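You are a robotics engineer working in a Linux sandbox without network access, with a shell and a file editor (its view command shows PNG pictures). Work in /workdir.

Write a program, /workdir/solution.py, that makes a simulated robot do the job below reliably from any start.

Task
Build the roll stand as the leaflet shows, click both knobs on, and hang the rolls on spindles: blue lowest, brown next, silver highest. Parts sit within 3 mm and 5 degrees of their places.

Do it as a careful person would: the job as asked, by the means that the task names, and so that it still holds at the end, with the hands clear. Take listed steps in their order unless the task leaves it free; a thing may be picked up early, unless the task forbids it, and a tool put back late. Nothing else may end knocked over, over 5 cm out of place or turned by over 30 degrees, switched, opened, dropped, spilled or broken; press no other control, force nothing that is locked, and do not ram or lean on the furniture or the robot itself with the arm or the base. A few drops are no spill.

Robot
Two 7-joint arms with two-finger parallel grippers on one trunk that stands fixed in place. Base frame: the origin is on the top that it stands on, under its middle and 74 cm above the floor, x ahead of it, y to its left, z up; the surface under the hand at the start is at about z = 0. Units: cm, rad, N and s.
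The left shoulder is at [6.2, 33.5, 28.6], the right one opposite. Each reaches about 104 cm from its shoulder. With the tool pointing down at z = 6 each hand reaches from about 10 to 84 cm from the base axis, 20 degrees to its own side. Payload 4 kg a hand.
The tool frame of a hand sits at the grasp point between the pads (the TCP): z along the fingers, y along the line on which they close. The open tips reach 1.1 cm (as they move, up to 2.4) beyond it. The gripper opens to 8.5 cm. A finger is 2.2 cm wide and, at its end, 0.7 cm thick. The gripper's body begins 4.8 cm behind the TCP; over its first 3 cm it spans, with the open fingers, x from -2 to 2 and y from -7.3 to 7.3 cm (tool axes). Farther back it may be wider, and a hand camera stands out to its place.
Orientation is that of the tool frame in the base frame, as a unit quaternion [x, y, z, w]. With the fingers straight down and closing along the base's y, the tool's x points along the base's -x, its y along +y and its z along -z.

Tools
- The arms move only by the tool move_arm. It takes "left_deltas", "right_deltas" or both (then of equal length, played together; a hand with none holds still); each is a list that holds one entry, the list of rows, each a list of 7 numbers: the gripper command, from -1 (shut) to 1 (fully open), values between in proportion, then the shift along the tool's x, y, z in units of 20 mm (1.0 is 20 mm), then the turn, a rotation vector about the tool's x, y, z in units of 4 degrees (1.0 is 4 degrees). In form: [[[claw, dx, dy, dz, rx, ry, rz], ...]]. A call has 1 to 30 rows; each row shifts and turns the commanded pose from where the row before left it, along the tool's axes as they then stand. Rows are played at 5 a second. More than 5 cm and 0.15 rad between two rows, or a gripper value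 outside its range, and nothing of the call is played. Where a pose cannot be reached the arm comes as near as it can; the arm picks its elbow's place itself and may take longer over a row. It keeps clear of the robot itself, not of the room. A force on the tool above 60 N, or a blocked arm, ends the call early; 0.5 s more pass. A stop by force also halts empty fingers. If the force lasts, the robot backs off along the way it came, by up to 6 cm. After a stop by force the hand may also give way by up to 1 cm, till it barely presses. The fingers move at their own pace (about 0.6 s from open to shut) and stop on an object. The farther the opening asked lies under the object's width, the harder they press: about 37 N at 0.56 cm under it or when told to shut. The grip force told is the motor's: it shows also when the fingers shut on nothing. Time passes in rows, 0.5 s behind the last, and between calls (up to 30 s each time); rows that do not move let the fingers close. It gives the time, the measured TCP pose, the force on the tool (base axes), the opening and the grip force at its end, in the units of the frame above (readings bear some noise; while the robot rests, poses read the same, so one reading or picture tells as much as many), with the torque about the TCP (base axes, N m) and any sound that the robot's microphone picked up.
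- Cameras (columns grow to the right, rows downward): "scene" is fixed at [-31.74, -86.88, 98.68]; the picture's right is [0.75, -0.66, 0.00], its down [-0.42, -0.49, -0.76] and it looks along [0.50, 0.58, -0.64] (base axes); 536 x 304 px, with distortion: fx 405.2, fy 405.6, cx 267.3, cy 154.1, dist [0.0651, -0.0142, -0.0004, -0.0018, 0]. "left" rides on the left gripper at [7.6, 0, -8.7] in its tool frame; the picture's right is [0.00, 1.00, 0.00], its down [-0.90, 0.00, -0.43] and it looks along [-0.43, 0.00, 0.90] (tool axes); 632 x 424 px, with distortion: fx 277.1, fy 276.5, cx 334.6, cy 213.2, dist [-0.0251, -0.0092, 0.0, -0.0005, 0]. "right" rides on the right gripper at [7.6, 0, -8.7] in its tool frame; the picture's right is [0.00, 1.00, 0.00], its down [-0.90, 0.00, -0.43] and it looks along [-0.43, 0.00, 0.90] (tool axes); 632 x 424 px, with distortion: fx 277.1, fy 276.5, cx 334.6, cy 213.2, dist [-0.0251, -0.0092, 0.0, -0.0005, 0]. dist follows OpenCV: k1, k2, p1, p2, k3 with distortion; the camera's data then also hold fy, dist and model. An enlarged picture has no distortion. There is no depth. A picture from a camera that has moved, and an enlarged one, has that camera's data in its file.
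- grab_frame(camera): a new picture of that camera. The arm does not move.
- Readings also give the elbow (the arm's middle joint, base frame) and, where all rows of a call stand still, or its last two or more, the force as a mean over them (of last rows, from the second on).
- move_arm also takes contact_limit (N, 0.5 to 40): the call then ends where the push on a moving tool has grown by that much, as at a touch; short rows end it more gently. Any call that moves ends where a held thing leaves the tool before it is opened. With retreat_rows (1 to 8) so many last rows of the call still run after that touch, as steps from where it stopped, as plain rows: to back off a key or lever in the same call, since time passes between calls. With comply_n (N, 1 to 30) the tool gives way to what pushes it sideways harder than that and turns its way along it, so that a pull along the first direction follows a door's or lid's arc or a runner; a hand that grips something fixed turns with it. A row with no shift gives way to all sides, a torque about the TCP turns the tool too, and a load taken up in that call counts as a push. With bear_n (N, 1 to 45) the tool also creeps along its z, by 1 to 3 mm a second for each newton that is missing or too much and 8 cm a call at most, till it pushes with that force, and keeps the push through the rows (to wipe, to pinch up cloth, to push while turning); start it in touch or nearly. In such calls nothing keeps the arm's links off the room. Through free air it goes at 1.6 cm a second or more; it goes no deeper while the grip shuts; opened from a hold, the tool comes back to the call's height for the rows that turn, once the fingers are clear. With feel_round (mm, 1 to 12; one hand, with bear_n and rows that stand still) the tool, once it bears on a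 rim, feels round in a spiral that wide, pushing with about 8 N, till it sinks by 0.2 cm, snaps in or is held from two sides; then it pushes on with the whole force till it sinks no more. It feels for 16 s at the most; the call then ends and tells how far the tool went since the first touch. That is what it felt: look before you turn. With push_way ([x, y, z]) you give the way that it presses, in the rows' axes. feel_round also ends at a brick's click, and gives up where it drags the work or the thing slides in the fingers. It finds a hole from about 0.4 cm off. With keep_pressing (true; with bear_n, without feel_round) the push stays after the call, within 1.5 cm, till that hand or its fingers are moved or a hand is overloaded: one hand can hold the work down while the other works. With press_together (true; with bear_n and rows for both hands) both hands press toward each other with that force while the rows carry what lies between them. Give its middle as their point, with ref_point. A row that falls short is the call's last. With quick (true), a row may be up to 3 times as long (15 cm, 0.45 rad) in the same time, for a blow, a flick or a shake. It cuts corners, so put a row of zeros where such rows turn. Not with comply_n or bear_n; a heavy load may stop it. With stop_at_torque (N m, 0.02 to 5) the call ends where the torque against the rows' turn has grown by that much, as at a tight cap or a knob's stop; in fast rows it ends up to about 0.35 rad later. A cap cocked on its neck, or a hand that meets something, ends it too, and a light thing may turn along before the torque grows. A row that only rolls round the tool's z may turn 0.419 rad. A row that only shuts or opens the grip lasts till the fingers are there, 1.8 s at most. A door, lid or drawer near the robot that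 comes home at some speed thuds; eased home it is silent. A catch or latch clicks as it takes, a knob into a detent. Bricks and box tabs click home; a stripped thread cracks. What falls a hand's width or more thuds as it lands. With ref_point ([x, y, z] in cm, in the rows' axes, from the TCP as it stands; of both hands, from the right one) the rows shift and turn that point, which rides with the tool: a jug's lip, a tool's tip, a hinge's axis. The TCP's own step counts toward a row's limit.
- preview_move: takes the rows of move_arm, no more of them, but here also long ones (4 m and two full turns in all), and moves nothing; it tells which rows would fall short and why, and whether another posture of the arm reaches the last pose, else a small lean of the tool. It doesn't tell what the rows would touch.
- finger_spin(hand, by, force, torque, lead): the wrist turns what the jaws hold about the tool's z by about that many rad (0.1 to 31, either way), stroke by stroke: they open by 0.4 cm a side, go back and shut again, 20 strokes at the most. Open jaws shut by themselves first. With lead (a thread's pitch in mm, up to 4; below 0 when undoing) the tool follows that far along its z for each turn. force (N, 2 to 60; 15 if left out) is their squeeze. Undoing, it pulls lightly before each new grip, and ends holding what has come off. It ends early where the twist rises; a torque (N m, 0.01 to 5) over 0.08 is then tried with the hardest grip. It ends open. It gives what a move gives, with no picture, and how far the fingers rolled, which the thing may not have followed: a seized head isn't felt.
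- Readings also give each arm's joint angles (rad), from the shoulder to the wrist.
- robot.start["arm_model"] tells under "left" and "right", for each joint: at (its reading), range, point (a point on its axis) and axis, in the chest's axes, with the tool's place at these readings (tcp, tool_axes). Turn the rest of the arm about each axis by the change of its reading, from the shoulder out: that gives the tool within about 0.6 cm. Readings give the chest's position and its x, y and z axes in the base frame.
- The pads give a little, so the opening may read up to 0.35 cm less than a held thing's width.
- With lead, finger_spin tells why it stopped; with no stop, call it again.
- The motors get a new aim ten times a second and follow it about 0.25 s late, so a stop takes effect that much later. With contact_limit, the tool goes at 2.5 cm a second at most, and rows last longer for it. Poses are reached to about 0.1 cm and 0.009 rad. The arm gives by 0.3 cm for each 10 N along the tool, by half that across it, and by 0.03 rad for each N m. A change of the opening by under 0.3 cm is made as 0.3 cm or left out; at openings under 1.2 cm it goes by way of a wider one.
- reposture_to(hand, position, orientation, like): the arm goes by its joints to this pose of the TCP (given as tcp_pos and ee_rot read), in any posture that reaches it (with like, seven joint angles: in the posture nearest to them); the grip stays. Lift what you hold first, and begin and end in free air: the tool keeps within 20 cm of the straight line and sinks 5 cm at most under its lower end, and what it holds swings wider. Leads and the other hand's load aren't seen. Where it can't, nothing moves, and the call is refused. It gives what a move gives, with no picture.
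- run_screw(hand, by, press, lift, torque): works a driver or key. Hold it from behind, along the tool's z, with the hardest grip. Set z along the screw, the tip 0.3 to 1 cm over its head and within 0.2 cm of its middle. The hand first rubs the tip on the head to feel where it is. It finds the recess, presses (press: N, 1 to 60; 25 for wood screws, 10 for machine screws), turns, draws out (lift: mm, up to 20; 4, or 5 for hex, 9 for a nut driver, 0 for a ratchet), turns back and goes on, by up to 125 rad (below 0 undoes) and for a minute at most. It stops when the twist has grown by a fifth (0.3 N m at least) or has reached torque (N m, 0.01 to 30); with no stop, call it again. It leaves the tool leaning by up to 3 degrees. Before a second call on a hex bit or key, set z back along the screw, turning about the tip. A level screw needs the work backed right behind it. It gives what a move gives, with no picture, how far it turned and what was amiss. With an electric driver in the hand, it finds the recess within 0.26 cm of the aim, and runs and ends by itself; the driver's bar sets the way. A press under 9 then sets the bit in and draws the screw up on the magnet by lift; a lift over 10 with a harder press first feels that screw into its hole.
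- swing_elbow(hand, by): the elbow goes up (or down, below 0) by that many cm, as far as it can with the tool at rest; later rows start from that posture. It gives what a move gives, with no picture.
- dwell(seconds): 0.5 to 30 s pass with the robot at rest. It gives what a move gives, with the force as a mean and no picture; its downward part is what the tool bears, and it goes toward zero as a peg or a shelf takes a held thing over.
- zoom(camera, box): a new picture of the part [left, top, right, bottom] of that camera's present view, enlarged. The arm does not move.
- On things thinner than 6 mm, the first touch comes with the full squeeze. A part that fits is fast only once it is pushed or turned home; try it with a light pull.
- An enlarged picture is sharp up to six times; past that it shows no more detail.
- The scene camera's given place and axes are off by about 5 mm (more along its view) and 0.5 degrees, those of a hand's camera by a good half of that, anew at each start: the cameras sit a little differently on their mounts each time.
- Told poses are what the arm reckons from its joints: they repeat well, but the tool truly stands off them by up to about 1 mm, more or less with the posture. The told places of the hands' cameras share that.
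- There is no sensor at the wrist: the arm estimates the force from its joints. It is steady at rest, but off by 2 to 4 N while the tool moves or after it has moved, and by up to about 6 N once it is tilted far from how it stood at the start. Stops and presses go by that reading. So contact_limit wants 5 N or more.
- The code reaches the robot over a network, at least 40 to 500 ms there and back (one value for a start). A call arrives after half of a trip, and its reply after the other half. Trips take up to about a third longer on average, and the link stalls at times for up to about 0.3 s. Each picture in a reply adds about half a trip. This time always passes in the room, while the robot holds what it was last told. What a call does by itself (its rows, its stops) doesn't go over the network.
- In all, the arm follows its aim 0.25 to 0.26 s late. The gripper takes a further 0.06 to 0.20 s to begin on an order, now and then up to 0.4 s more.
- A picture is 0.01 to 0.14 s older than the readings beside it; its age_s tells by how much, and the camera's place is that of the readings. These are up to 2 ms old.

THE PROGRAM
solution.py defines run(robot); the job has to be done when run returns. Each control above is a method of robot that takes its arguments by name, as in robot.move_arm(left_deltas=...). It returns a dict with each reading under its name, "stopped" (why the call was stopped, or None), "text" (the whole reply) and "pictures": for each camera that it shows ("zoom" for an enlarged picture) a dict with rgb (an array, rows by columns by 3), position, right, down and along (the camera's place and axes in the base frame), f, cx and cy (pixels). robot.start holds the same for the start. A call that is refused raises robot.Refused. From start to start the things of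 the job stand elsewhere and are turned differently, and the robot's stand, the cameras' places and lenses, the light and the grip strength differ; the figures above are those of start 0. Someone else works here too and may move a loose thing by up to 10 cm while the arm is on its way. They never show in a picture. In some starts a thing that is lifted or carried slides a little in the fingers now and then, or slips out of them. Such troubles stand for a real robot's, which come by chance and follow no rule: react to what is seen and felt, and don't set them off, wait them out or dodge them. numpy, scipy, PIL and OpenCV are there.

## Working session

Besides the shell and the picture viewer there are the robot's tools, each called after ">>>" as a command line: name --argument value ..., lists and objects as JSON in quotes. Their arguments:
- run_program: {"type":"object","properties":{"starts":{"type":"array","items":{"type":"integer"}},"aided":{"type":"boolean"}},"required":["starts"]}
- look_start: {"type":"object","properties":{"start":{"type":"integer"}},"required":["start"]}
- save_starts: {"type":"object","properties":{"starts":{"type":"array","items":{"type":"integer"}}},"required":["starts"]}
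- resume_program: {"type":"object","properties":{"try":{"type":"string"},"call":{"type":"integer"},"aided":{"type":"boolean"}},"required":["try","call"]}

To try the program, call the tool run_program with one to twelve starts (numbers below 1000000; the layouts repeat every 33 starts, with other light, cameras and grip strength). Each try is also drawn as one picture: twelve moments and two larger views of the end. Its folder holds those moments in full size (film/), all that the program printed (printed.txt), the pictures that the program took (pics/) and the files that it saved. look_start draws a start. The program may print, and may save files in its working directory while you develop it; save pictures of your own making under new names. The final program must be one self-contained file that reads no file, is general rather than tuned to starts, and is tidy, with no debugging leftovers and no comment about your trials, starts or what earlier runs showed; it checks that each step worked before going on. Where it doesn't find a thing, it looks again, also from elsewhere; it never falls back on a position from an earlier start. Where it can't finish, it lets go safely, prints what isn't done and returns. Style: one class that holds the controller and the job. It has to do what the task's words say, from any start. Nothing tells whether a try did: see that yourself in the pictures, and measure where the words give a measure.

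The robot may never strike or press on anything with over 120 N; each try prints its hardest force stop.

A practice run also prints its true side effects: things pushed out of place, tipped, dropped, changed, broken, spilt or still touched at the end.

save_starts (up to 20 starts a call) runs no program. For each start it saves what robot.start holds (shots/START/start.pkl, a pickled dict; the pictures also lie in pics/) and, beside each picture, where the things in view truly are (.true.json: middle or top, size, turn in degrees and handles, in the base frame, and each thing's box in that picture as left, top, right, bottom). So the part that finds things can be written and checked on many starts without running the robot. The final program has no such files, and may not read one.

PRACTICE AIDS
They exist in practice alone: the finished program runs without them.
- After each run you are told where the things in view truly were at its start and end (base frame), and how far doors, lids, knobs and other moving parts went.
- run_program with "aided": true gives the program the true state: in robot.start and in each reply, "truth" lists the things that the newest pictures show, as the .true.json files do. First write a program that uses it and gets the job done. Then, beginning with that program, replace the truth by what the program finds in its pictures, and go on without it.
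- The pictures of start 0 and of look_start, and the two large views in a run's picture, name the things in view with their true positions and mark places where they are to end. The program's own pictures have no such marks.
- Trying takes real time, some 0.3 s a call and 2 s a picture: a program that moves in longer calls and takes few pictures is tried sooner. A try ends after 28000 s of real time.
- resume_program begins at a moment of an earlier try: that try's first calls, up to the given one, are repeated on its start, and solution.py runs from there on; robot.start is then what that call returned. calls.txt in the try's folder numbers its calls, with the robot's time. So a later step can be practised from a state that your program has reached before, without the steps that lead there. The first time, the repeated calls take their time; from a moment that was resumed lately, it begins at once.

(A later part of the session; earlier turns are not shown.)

```bash
cd /workdir && ls && ls dev && wc -l dev/p*.py && cat dev/p5*.py
```

```text
build.py
dev
dev_bak1
dev_bak10
dev_bak11
dev_bak2
dev_bak3
dev_bak4
dev_bak5
dev_bak6
dev_bak7
dev_bak8
dev_bak9
ends.txt
ends2.txt
ends3.txt
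final.py
final_v1.py
final_v2.py
meas.py
mont.py
pics
runs
shots
solution.py
start0
tab.py
tab2.py
calls.py
crop.py
ed.py
exp.txt
h_270.py
h_drop.py
h_drop2.py
h_exp1.py
h_exp2.py
h_exp3.py
h_foil.py
h_job.py
h_panel.py
h_survey.py
kin0.py
mini.py
ortho.py
p1_shapes.py
p2_arm.py
p3_vision.py
p4_survey.py
p5_handle.py
p6_job.py
picmap.py
rec.py
replay.py
rs.py
s830.pkl
t_23.py
t_270.py
t_409.py
t_830.py
t_830b.py
t_830c.py
t_again.py
t_apart.py
t_apart2.py
t_ax.py
t_axial.py
t_axial2.py
t_axial3.py
t_bias.py
t_blind.py
t_bore.py
t_cache.py
t_cal.py
t_cen.py
t_cmd.py
t_col.py
t_dbg.py
t_det.py
t_dim.py
t_droop.py
t_est.py
t_fall.py
t_find.py
t_fing.py
t_fit.py
t_gamma.py
t_grab.py
t_hyp.py
t_inside.py
t_knob.py
t_last.py
t_last2.py
t_leaf.py
t_lens.py
t_mount.py
t_rad.py
t_rail.py
t_res.py
t_room.py
t_route.py
t_show.py
t_sil.py
t_sil2.py
t_sil3.py
t_sil4.py
t_slide.py
t_slide2.py
t_survey.py
t_tray.py
t_tray2.py
t_tumble.py
util.py
   699 dev/p1_shapes.py
   446 dev/p2_arm.py
   288 dev/p3_vision.py
   191 dev/p4_survey.py
   388 dev/p5_handle.py
   455 dev/p6_job.py
    10 dev/picmap.py
  2477 total

    # ------------------------------------------------------------ choosing holds

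    @staticmethod
    def approach(tool):
        """The stops for taking something with the tool at this pose."""
        return [tool @ shift(z=-7), tool, shift(z=7) @ tool]

    def delivery(self, kind, tool):
        """The stops for putting a part on the stand with the tool at this pose."""
        axes = self.parts["base"].pose[:3, :3]
        return [shift(*axes @ offset) @ tool for offset in ENTRIES[kind]] + [tool, tool @ shift(z=-7)]

    def choices(self, hand, part, poses, hold, stops_for, joints, limit=30.0):
        """Ever easier ones of the part's poses for this hold: their cost, the pose and the posture."""
        obstacles, least = self.obstacles(hand, [part], alone=True), -0.2 if part.kind in SEATS else 0.02
        tools = [pose @ hold.pose for pose in poses]
        now = self.forward(hand, joints)[0]
        costs = [angle(tool[:3, 2], -Z) / 30 + norm(gap(now, tool)[3:]) / 400 + 0.6 * (pose[2, 3] - poses[0][2, 3])
                 + sum(2.0 for failed in self.shunned if norm(gap(failed, tool) / [1, 1, 1, 10, 10, 10]) < 2) for pose, tool in zip(poses, tools)]
        for k in np.argsort(costs):
            if costs[k] >= limit:
                break
            stops = stops_for(tools[k])
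            room = self.hand_room([tools[k]] + line([tools[k], tools[k] @ shift(z=-7)], 1.0), hold.opening, obstacles, enough=least)
            if room >= least:
                room = min(room, self.hand_room(line(stops, 1.2), hold.width, obstacles, enough=least))
            cost = costs[k] + 4 * max(0.45 - room, 0)
            if room >= least and cost < limit and (posture := self.posture_for(hand, stops, obstacles)) is not None:
                cost += 0.1 * np.abs(posture - joints).max() + max(abs(posture[6]) - 2.6, 0) + 4 * max(1.1 - posture[3], 0)
                yield cost, poses[k], posture
                limit = min(limit, cost)

    def deliveries(self, hand, part, goals, hold, joints, limit=30.0):
        """The choices for letting go of the part at one of the goals."""
        return self.choices(hand, part, goals, new_hold(0, hold.pose, hold.width, RELEASE), partial(self.delivery, part.kind), joints, limit)

    def plan(self, part, goals, hands=HANDS, ways=holds):
        """The best hand and hold for taking the part, and if there are goals for bringing it to one of them; or None."""
        best, least = None, 30.0
        for hand in sorted(hands, key=lambda side: norm(self.arms[side].points[0, :3] - part.pose[:3, 3])):
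            for hold in ways(part.kind):
                if hold.cost >= least:
                    break
                taking, pose, posture = easiest(self.choices(hand, part, twins(part.kind, part.pose), hold, self.approach,
                                                             self.joints[hand], least - hold.cost))
                setting, goal = 0.0, None
                if goals and pose is not None:
                    setting, goal, _ = easiest(self.deliveries(hand, part, goals, hold, posture, least - hold.cost - taking))
                if hold.cost + taking + setting < least:
                    least = hold.cost + taking + setting
                    best = Record(cost=least, part=part, hand=hand, hold=hold, pose=pose, goal=goal)
            least -= 0.5
        return best

    # ------------------------------------------------------------ taking and letting go

    def clasp(self, hand, part, width):
        """Closes the fingers on the part, on a roll by stages and only so far that it holds; tells whether it does."""
        if part.kind not in SEATS:
            self.fingers(hand, 0)
            return abs(self.width[hand] + 0.05 - width) < 0.25
        for under in (0.33, 0.43, 0.53, 0.63):
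            self.fingers(hand, width + 0.3)
            self.fingers(hand, width - under)
            print(f"  ({under:.2f} {self.width[hand]} {self.reply[hand + '_grasp_force']})", end="")  # DEV
            if self.reply[hand + "_grasp_force"] > GENTLE:
                return self.width[hand] < width + 0.25
        return False

    def seize(self, plan):
        """Goes to a part that lies somewhere, and takes hold of it."""
        hand, part = plan.hand, plan.part
        part.pose = plan.pose
        print(part.kind, hand, round(plan.cost, 2), self.reply["t"])  # DEV
        self.fingers(hand, plan.hold.opening)
        self.go(hand, self.approach(part.pose @ plan.hold.pose), [part])
        self.close_in(hand, part, plan.hold)
        part.home = part.pose

    def close_in(self, hand, part, hold):
        """Looks at the part from close by, and closes the fingers on it; a spindle that lies in it comes along."""
        view, giver = self.look(hand), self.holder(part)
        body = self.body([part], (0.3, 0.3, 0.15, 0.5, 0.5, 1.0))
        self.snap(body, [view])
        self.fit([body], [view])
        if part.kind == "knob" and abs(rise := min(KNOB_LEVELS - part.pose[2, 3], key=abs)) < 0.5:
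            eye = view.pose[:3, 3] - part.pose[:3, 3]
            part.pose = shift(*eye * rise / eye[2]) @ part.pose
        score = self.match(part, [view])[0]
        untouched = part.hold is None and not (giver or part.strayed or part.kind == "knob")
        print(" pick", part.name, hand, body.went, round(score, 2))  # DEV
        part.lost, part.place = not giver, None
        if score < 0.6 * SURE[part.kind] or untouched and score < 0.97 * self.match_further(part, view):
            raise Trouble(f"the {part.name} is not where it was")
        back, grasp, _ = self.approach(part.pose @ hold.pose)
        with self.trying(grasp):
            self.move(hand, back, grasp @ shift(z=-5))
            if self.play(hand, line([self.tool[hand], grasp], 0.5), contact_limit=10):
                raise Trouble(f"the {hand} hand met something on its way to the {part.name}")
            if not self.clasp(hand, part, hold.width):
                raise Trouble(f"the {hand} hand has no proper hold on the {part.name} ({self.width[hand]})")
        off = gap(np.eye(4), inverse(self.tool[hand]) @ grasp) * [1, 0, 1, 0, 1, 0]
        part.hold, part.lost, self.holds[hand] = hold, False, [part] + self.inside(part)
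        for each in self.holds[hand]:
            each.grip = each.taken = motion(off) @ inverse(part.pose @ hold.pose) @ each.pose
        if giver:
            del self.holds[giver][-len(self.holds[hand]):]

    def match_further(self, part, view):
        """The best match of the part elsewhere along its own length, where its sides would look the same."""
        last = part.pose
        score = self.best_guess(part, [view], [(last @ shift(side * x), SHIFTED) for x in np.arange(2, 10, 1.5) for side in (1, -1)])
        part.pose = last
        return score

    def inside(self, roll):
        """The spindle that lies in this roll, in a list that is empty if there is none."""
        places = [(part, inverse(roll.pose) @ part.pose) for part in self.spare("spindle") if not part.lost]
        return [part for part, at in places if roll.kind in SEATS and norm(at[1:3, 3]) < CORE and abs(at[0, 3]) < 18 and abs(at[0, 0]) > 0.98]

    def way_out(self, hand):
        """The shift that takes the hand with its load out of the work: straight up, unless there is much more room aslant."""
        obstacles, load = self.obstacles(hand), self.load_points(hand)

        def merit(way):
            rooms = [self.hand_room([shift(*far * way) @ self.tool[hand]], self.width[hand], obstacles, load) for far in (1.5, 3, 4.3, 5.6, 7)]
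            return min(*rooms, 0.2) + 0.12 * min(rooms[-1], 3.5) + 0.25 * way[2] ** 8

        return 7 * max([Z] + [unit(Z + lean * turn(Z, yaw)[:3, 0]) for lean in (0.3, 1.0, 2.5) for yaw in range(0, 360, 30)], key=merit)

    def pick(self, plan):
        self.seize(plan)
        way = self.way_out(plan.hand) if plan.part.strayed else 7 * Z
        for share, step in ((0.3, 0.7), (0.7, 2.0)):
            self.move(plan.hand, shift(*share * way) @ self.tool[plan.hand], step=step)
        views = self.sight(plan.hand)
        if self.inside(plan.part):
            self.show(plan.hand)
        if plan.part.kind == "knob" and self.wrong_way_round(plan.part, views):
            self.set_down(plan.hand)
            plan.part.pose = plan.part.pose @ turn(Z, 180)
            raise Trouble(f"the {plan.part.name} was the other way round")

    def load_body(self, hand, views):
        """What the hand holds, as a body that lies on its edges.

        Where it does not show it is sought further off, and so are a spindle that has sunk and any panel, whose steps look much alike.
        """
        parts, pads, found = self.holds[hand], self.tool[hand] @ shift(z=1.2), []
        thorough = parts[0].kind == "panel" or len(views) > sum(map(bool, self.holds.values()))
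        for slide in SLIDES:
            for part in parts:
                part.pose = pads @ slide @ shift(z=-1.2) @ part.taken
            body = self.body(parts, IN_HAND, pads)
            self.snap(body, views)
            self.fit([body], views)
            body.slid = bool(found or norm(body.went / body.spread) > 3)
            found.append((self.match(parts[0], views)[0] * (1.0 if not found else 0.92 if thorough else 0.75), body))
            thorough = thorough or parts[0].kind == "spindle" and abs(found[0][1].went[4]) > 4
            if found[0][0] > 0.6 * SURE[parts[0].kind] and not thorough:
                break
        body = max(found, key=lambda item: item[0])[1]
        self.nudge(body, np.zeros(6))
        return body

    def sight(self, *hands, bodies=()):
        """Measures how the loads sit in these hands, and in the same pictures where the other bodies are."""
        views = [self.look(hand) for hand in hands]
        loads = {hand: self.load_body(hand, views) for hand in hands if self.holds[hand]}
        for body in bodies:
            self.snap(body, views)
        self.fit([*loads.values(), *bodies], views)
        for hand, load in loads.items():
            for part in load.parts:
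                part.grip = inverse(self.tool[hand]) @ part.pose
                if load.slid or len(hands) > 1:
                    part.taken = part.grip
        print("  hand", *[f"{b.went[[0, 1, 2, 4, 5]]} {self.match(b.parts[0], views)[0]:.2f}" + " SLID" * getattr(b, "slid", 0) * 1 for b in [*loads.values(), *bodies]])  # DEV
        return views

    def show(self, hand):
        """Holds the load up with its flank to the other hand's camera, which sees best how far it has slid, and what lies in a roll."""
        side, part = 1 if hand == "left" else -1, self.holds[hand][0]
        if self.visit(hand, [shift(34, side * y, 30) @ turn(Z, yaw) @ self.hanging(hand) for y in (16, 24) for yaw in (0, 180)]):
            spot = self.tool[hand][:3, 3] - 3 * Z
            for yaws in ((0, 25, -25), (45, -45)):
                if self.visit(OTHER[hand], [viewpoint(spot, 36, 90 * side + yaw, lean) for lean in (60, 45) for yaw in yaws], alone=False):
                    views = self.sight(hand, OTHER[hand])
                    if part.kind not in SEATS or self.look_inside(hand, views):
                        return

    def look_inside(self, hand, views):
        """Looks for a spindle that was in the hand's roll, or that is missing, in that roll; tells whether it is accounted for."""
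        roll, *spindles = self.holds[hand]
        for spindle in spindles or [part for part in self.spare("spindle") if part.lost][:1]:
            last, spindle.lost = spindle.pose, True
            score = self.best_guess(spindle, views, in_roll(roll))
            print("  inside", round(score, 2), moved(inverse(roll.pose), spindle.pose[:3, 3]))  # DEV
            if score < 0.6 * SURE["spindle"]:
                self.holds[hand], spindle.pose, spindle.grip = [roll], last, None
                return False
            self.fit([self.body([spindle], IN_ROLL)], views)
            spindle.grip = spindle.taken = inverse(self.tool[hand]) @ spindle.pose
            self.holds[hand], spindle.lost = [roll, spindle], False
        return True

    def release(self, hand):
        self.back_off(hand, self.unload(hand)[0].hold.width)

    def back_off(self, hand, width):
        """Opens the fingers from this width, and draws the hand back."""
        self.fingers(hand, width + RELEASE)
        away = self.tool[hand] @ shift(z=-7)
        self.play(hand, line([self.tool[hand], away @ shift(z=4.5)], 1.0))
        self.move(hand, away)

    def holder(self, part):
        return next((hand for hand in HANDS if any(part is held for held in self.holds[hand])), None)

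    def lower(self, hand, target, force, beyond=0.4):
        """Goes down until the load meets something; gives how far above the target that is."""
        self.play(hand, line([self.tool[hand], shift(z=-beyond) @ target], 0.25), contact_limit=force)
        return self.tool[hand][2, 3] - target[2, 3]

    def free_places(self, hand, obstacles):
        """Tool poses for setting the load down where there is room: a knob on the base, the way it stood, and all else on the bench."""
        part, load = self.holds[hand][0], self.load_points(hand)
        if part.kind == "knob":
            spots, tool = moved(self.parts["base"].pose, np.array(KNOB_SPOTS)), shift(*-part.home[:3, 3]) @ part.home @ inverse(part.grip)
        else:
            tool = self.hanging(hand)
            spots = [(x, y, -moved(tool, load)[:, 2].min()) for y in (0, 12, -12, 24, -24, 36, -36) for x in (16, 50, 24)]
        tools = (shift(*spot) @ turn(Z, yaw) @ tool for spot in spots for yaw in (-90, 90, 180, 0, 45, -45, 135, -135))
        return (tool for tool in tools if self.hand_room([shift(z=2) @ tool], self.width[hand], obstacles, load) > 1.5)

    def set_down(self, hand):
        """Puts the hand's load back where it was taken from, or in a free place if that will not do or it had strayed there."""
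        part, obstacles = self.holds[hand][0], self.obstacles(hand, alone=True)
        home = [part.home @ inverse(part.grip)]
        for tool in itertools.chain([] if part.strayed else home, self.free_places(hand, obstacles), home):
            stops = self.approach(tool)[::-1]
            if self.hand_room(stops, self.width[hand], obstacles) > -0.4 and self.posture_for(hand, stops, obstacles) is not None:
                self.go(hand, stops)
                part.lost = self.lower(hand, tool, 8) > 0.6 or part.strayed
                return self.release(hand)
        raise Trouble(f"there is no place to set down the {part.name}")

    def drags(self, part, obstacles):
        """Stops by which shut finger tips on the part's top can draw it to where there is more room, the best first.

        On a tray the way should run along the ribs, and nowhere should it be one in which the part has stuck before.
        """
        balls = np.pad(moved(part.pose, part.shape.points), ((0, 0), (0, 1)))
        tops, rises = moved(part.pose, part.shape.skin[:, 0]), part.shape.skin[:, 1] @ part.pose[2, :3]
        bare = np.all([distance(part.shape, moved(inverse(part.pose), tops + up * Z)) > 0.3 for up in np.arange(0.6, 5, 0.3)], 0)
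        tops = np.random.default_rng(len(self.dragged)).choice(tops[bare & (rises > rises[bare].max() - 0.1)], 6)
        middle, found = moved(part.pose, part.shape.middle), []
        barred = [side * tray.pose[:3, 0] for tray in map(self.parts.get, TRAYS) if over(tray, middle) for side in (1, -1)]
        barred += [unit(way) for start, way in self.dragged if norm(middle - start) < 0.4 * norm(way)]
        for way in [(4 + part.shape.radius / 3) * turn(Z, yaw)[:3, 0] for yaw in range(0, 360, 30)]:
            rooms = [self.room(balls + np.r_[far * way + rise * Z, 0], obstacles) for far, rise in ((0.3, 0.4), (0.6, 0.4), (1, 0.4), (1, 1.5), (1, 5))]
            cost = norm(middle + way - self.parts["base"].pose[:3, 3]) / 15 - 4 * min(*rooms[:3], 0.2) - rooms[3] - rooms[4]
            cost += sum(8 * max(unit(way) @ other, 0) for other in barred)
            for top, yaw, pitch, roll in itertools.product(tops, range(0, 360, 30), (0, 20, -20, 40, -40), (0, 20, -20, 40, -40)):
                found.append((cost + np.hypot(pitch, roll) / 40 + norm(np.cross(top - middle, unit(way))) / 8, top, yaw, pitch, roll, way))
        for _, top, yaw, pitch, roll, way in heapq.nsmallest(5000, found, key=lambda item: item[0]):
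            tool = shift(*top) @ turn(Z, yaw) @ turn(X, roll) @ turn(Y, pitch) @ DOWN
            tool = tool @ shift(*np.sign(tool[2, :3].round(2)) * [1.1, 0.7, tip_depth(0)])
            stops = [tool @ shift(z=-7), tool, shift(*way) @ tool, shift(*way) @ tool @ shift(z=-7)]
            hand = carried(inverse(part.pose) @ shift(z=0.5) @ tool, hand_balls(0.0))
            if np.all(distance(part.shape, hand[:, :3]) > hand[:, 3]) and self.hand_room(line(stops, 1.5), 0, obstacles, enough=0.1) > 0.1:
                yield stops

    def drag_clear(self, part):
        """Draws a part that no hand can take a little way out of its corner."""
        obstacles = self.obstacles(HANDS[0], [part], alone=True)
        for stops, hand in ((stops, hand) for stops in self.drags(part, obstacles) for hand in HANDS if not self.holds[hand]):
            if self.posture_for(hand, stops, obstacles) is not None:
                print("  drag", hand, stops[1][:3, 3], stops[2][:3, 3], round(angle(stops[1][:3, 2], -Z)))  # DEV
                self.dragged.append((moved(part.pose, part.shape.middle), (stops[2] - stops[1])[:3, 3]))
                self.fingers(hand, 0)
                self.go(hand, stops, [part])
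                for each in [part] + self.inside(part):
                    each.lost = True
                self.move(hand, stops[1] @ shift(z=-4))
                self.play(hand, line([self.tool[hand], stops[1], shift(z=-0.8) @ stops[1]], 0.25), contact_limit=5)
                way = line([self.tool[hand], stops[2] @ inverse(stops[1]) @ self.tool[hand]], 0.5)
                self.play(hand, way, bear_n=6, push_way=(-self.tool[hand][2, :3]).tolist())
                return self.move(hand, self.tool[hand] @ shift(z=-7))

    def withdraw(self, hand):
        """Takes a hand that is close to something out of the work, and opens it if it is empty."""
        if self.hand_room([self.tool[hand]], self.width[hand], self.obstacles(hand), self.load_points(hand)) < 3 or self.tool[hand][2, 3] < 12:
            if not self.holds[hand]:
                self.fingers(hand, self.width[hand] + RELEASE)
            away = shift(z=7) @ self.tool[hand] if self.holds[hand] else self.tool[hand] @ shift(z=-7)
            self.play(hand, line([self.tool[hand], away], 0.5), contact_limit=25)
        if not self.holds[hand] and self.hand_room([self.tool[hand]], OPEN, self.obstacles(hand)) > 1:
            self.fingers(hand, OPEN)

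    # ------------------------------------------------------------ both hands together

    def hands_clear(self, part, way):
        """Whether the other hand can go this way, given in the held part's axes, past the hand that holds it."""
        hand, back = self.holder(part), inverse(part.grip)
        own = [carried(back @ shift(z=z), hand_balls(round(self.width[hand] + RELEASE, 1))) for z in (0, -7)]
        own += [np.pad(moved(back @ roll.grip, roll.shape.points), ((0, 0), (0, 1))) for roll in self.holds[hand][:-1] if roll is not part]
        return all(apart(np.vstack(own), carried(stop, hand_balls(round(way.opening, 1)))) > 0.4 for stop in line(way.stops, 3.5)[::-1])

    def meetings(self, part, ways):
        """Poses for the held part high between the arms, each with one of the ways, those first that suit both arms best."""
        side, found = 1 if self.holder(part) == "left" else -1, []
        for way, spin, yaw in itertools.product(ways, range(0, 360, 15), range(10, 360, 20)):
            pose = turn(Z, yaw) @ turn(X, spin)
            tools = pose @ inverse(part.grip), pose @ way.stops[-2]
            wrists = [moved(tool, -18 * Z) for tool in tools]
            cost = way.cost + sum(angle(tool[:3, 2], -Z) ** 2 for tool in tools) / 900 + angle(wrists[0] - wrists[1], side * Y) / 30
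            found += [(cost + more, (x, side * y, z), pose, way) for x, y, z, more in MEETING_SPOTS]
        return [(shift(*spot) @ pose, way) for _, spot, pose, way in heapq.nsmallest(400, found, key=lambda item: item[0])]

    def meet(self, part, ways, onward):
        """Takes the held part up between the arms, and the other hand to the start of one of these ways to it; gives that way.

        From the holding hand's pose and posture, onward gives the stops by which it goes on afterwards, or None if it cannot.
        """
        hand = self.holder(part)
        other, obstacles = OTHER[hand], {each: self.obstacles(each, alone=True) for each in HANDS}
        for pose, way in self.meetings(part, list(itertools.islice(filter(partial(self.hands_clear, part), ways), 6))):
            tool, stops = pose @ inverse(part.grip), [pose @ stop for stop in way.stops]
            room = min(self.hand_room(poses, self.width[each], obstacles[each], self.load_points(each))
                       for each, poses in ((hand, [tool]), (other, stops)))
            joints = self.posture_for(other, stops, obstacles[other]) if room > 2 else None
            for posture in self.postures(hand, tool)[:3] if joints is not None else []:
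                near = np.vstack([self.arm_balls(other, each) for each in self.follow(other, joints, line(stops, 3.0))[::-4]])
                if apart(near, self.arm_balls(hand, posture)) > 3 and (further := onward(tool, posture)) is not None:
                    print("  meet", pose[:3, 3], *[round(angle(each[:3, 2], -Z)) for each in (tool, stops[0])], round(heading(pose[:3, 0])))  # DEV
                    self.make_way(hand, [posture])
                    self.travel(hand, posture, further, alone=True)
                    self.travel(other, joints, stops[1:], alone=True)
                    return way
        raise Trouble(f"the hands cannot meet at the {part.name}")

    def takeovers(self, part, goals):
        """The ways in which the other hand can take hold of the held part, those first that are good for the goals."""
        taker, later = OTHER[self.holder(part)], []
        for hold in makeshifts(part.kind):
            ways = []
            for twin in twins(part.kind, part.pose)[::3 if part.kind in SEATS or part.kind == "spindle" else 1]:
                grasp = inverse(part.pose) @ twin @ hold.pose
                stops = [grasp @ shift(z=-13), grasp @ shift(z=-7), grasp]
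                if self.holds[OTHER[taker]][0] is not part:
                    stops.append(shift(np.sign(grasp[0, 3]) * 26) @ grasp)
                ways.append(Record(cost=hold.cost, stops=stops, opening=hold.opening, hold=hold, twin=inverse(part.pose) @ twin))
            ways = [way for way in ways if self.hands_clear(part, way)]
            if ways and self.suits(taker, part, goals, hold):
                yield from ways
            else:
                later += [Record(**{**vars(way), "cost": way.cost + 8}) for way in ways]
        yield from later

    def suits(self, hand, part, goals, hold):
        """Whether this is a proper hold, and one with which the hand can bring the part to one of the goals."""
        return hold.proper and (not goals or any(self.deliveries(hand, part, goals, hold, self.joints[hand])))

    def hand_over(self, part, goals):
        """The other hand takes over the held part in the air; a spindle it draws out of its roll."""
        giver, width = self.holder(part), part.hold and part.hold.width
        taker, obstacles = OTHER[giver], self.obstacles(giver, alone=True)

        def onward(tool, posture):
            stops = [tool, tool @ shift(z=-7)]
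            return stops if self.passable(giver, posture, stops, obstacles) else None

        way = self.meet(part, self.takeovers(part, goals), onward)
        self.fingers(taker, way.opening)
        part.grip, part.taken, part.pose = part.grip @ way.twin, part.taken @ way.twin, part.pose @ way.twin
        self.move(taker, part.pose @ way.hold.pose @ shift(z=-7))
        self.close_in(taker, part, way.hold)
        if self.holds[giver]:
            outward = part.pose[:3, 0] * np.sign(way.hold.pose[0, 3])
            if self.play(taker, line([self.tool[taker], shift(*26 * outward) @ self.tool[taker]], 1.0), contact_limit=10):
                self.release(taker)
                part.lost = True
                raise Trouble("the spindle does not come out of the roll")
        else:
            self.back_off(giver, width)
        self.sight(taker)
```

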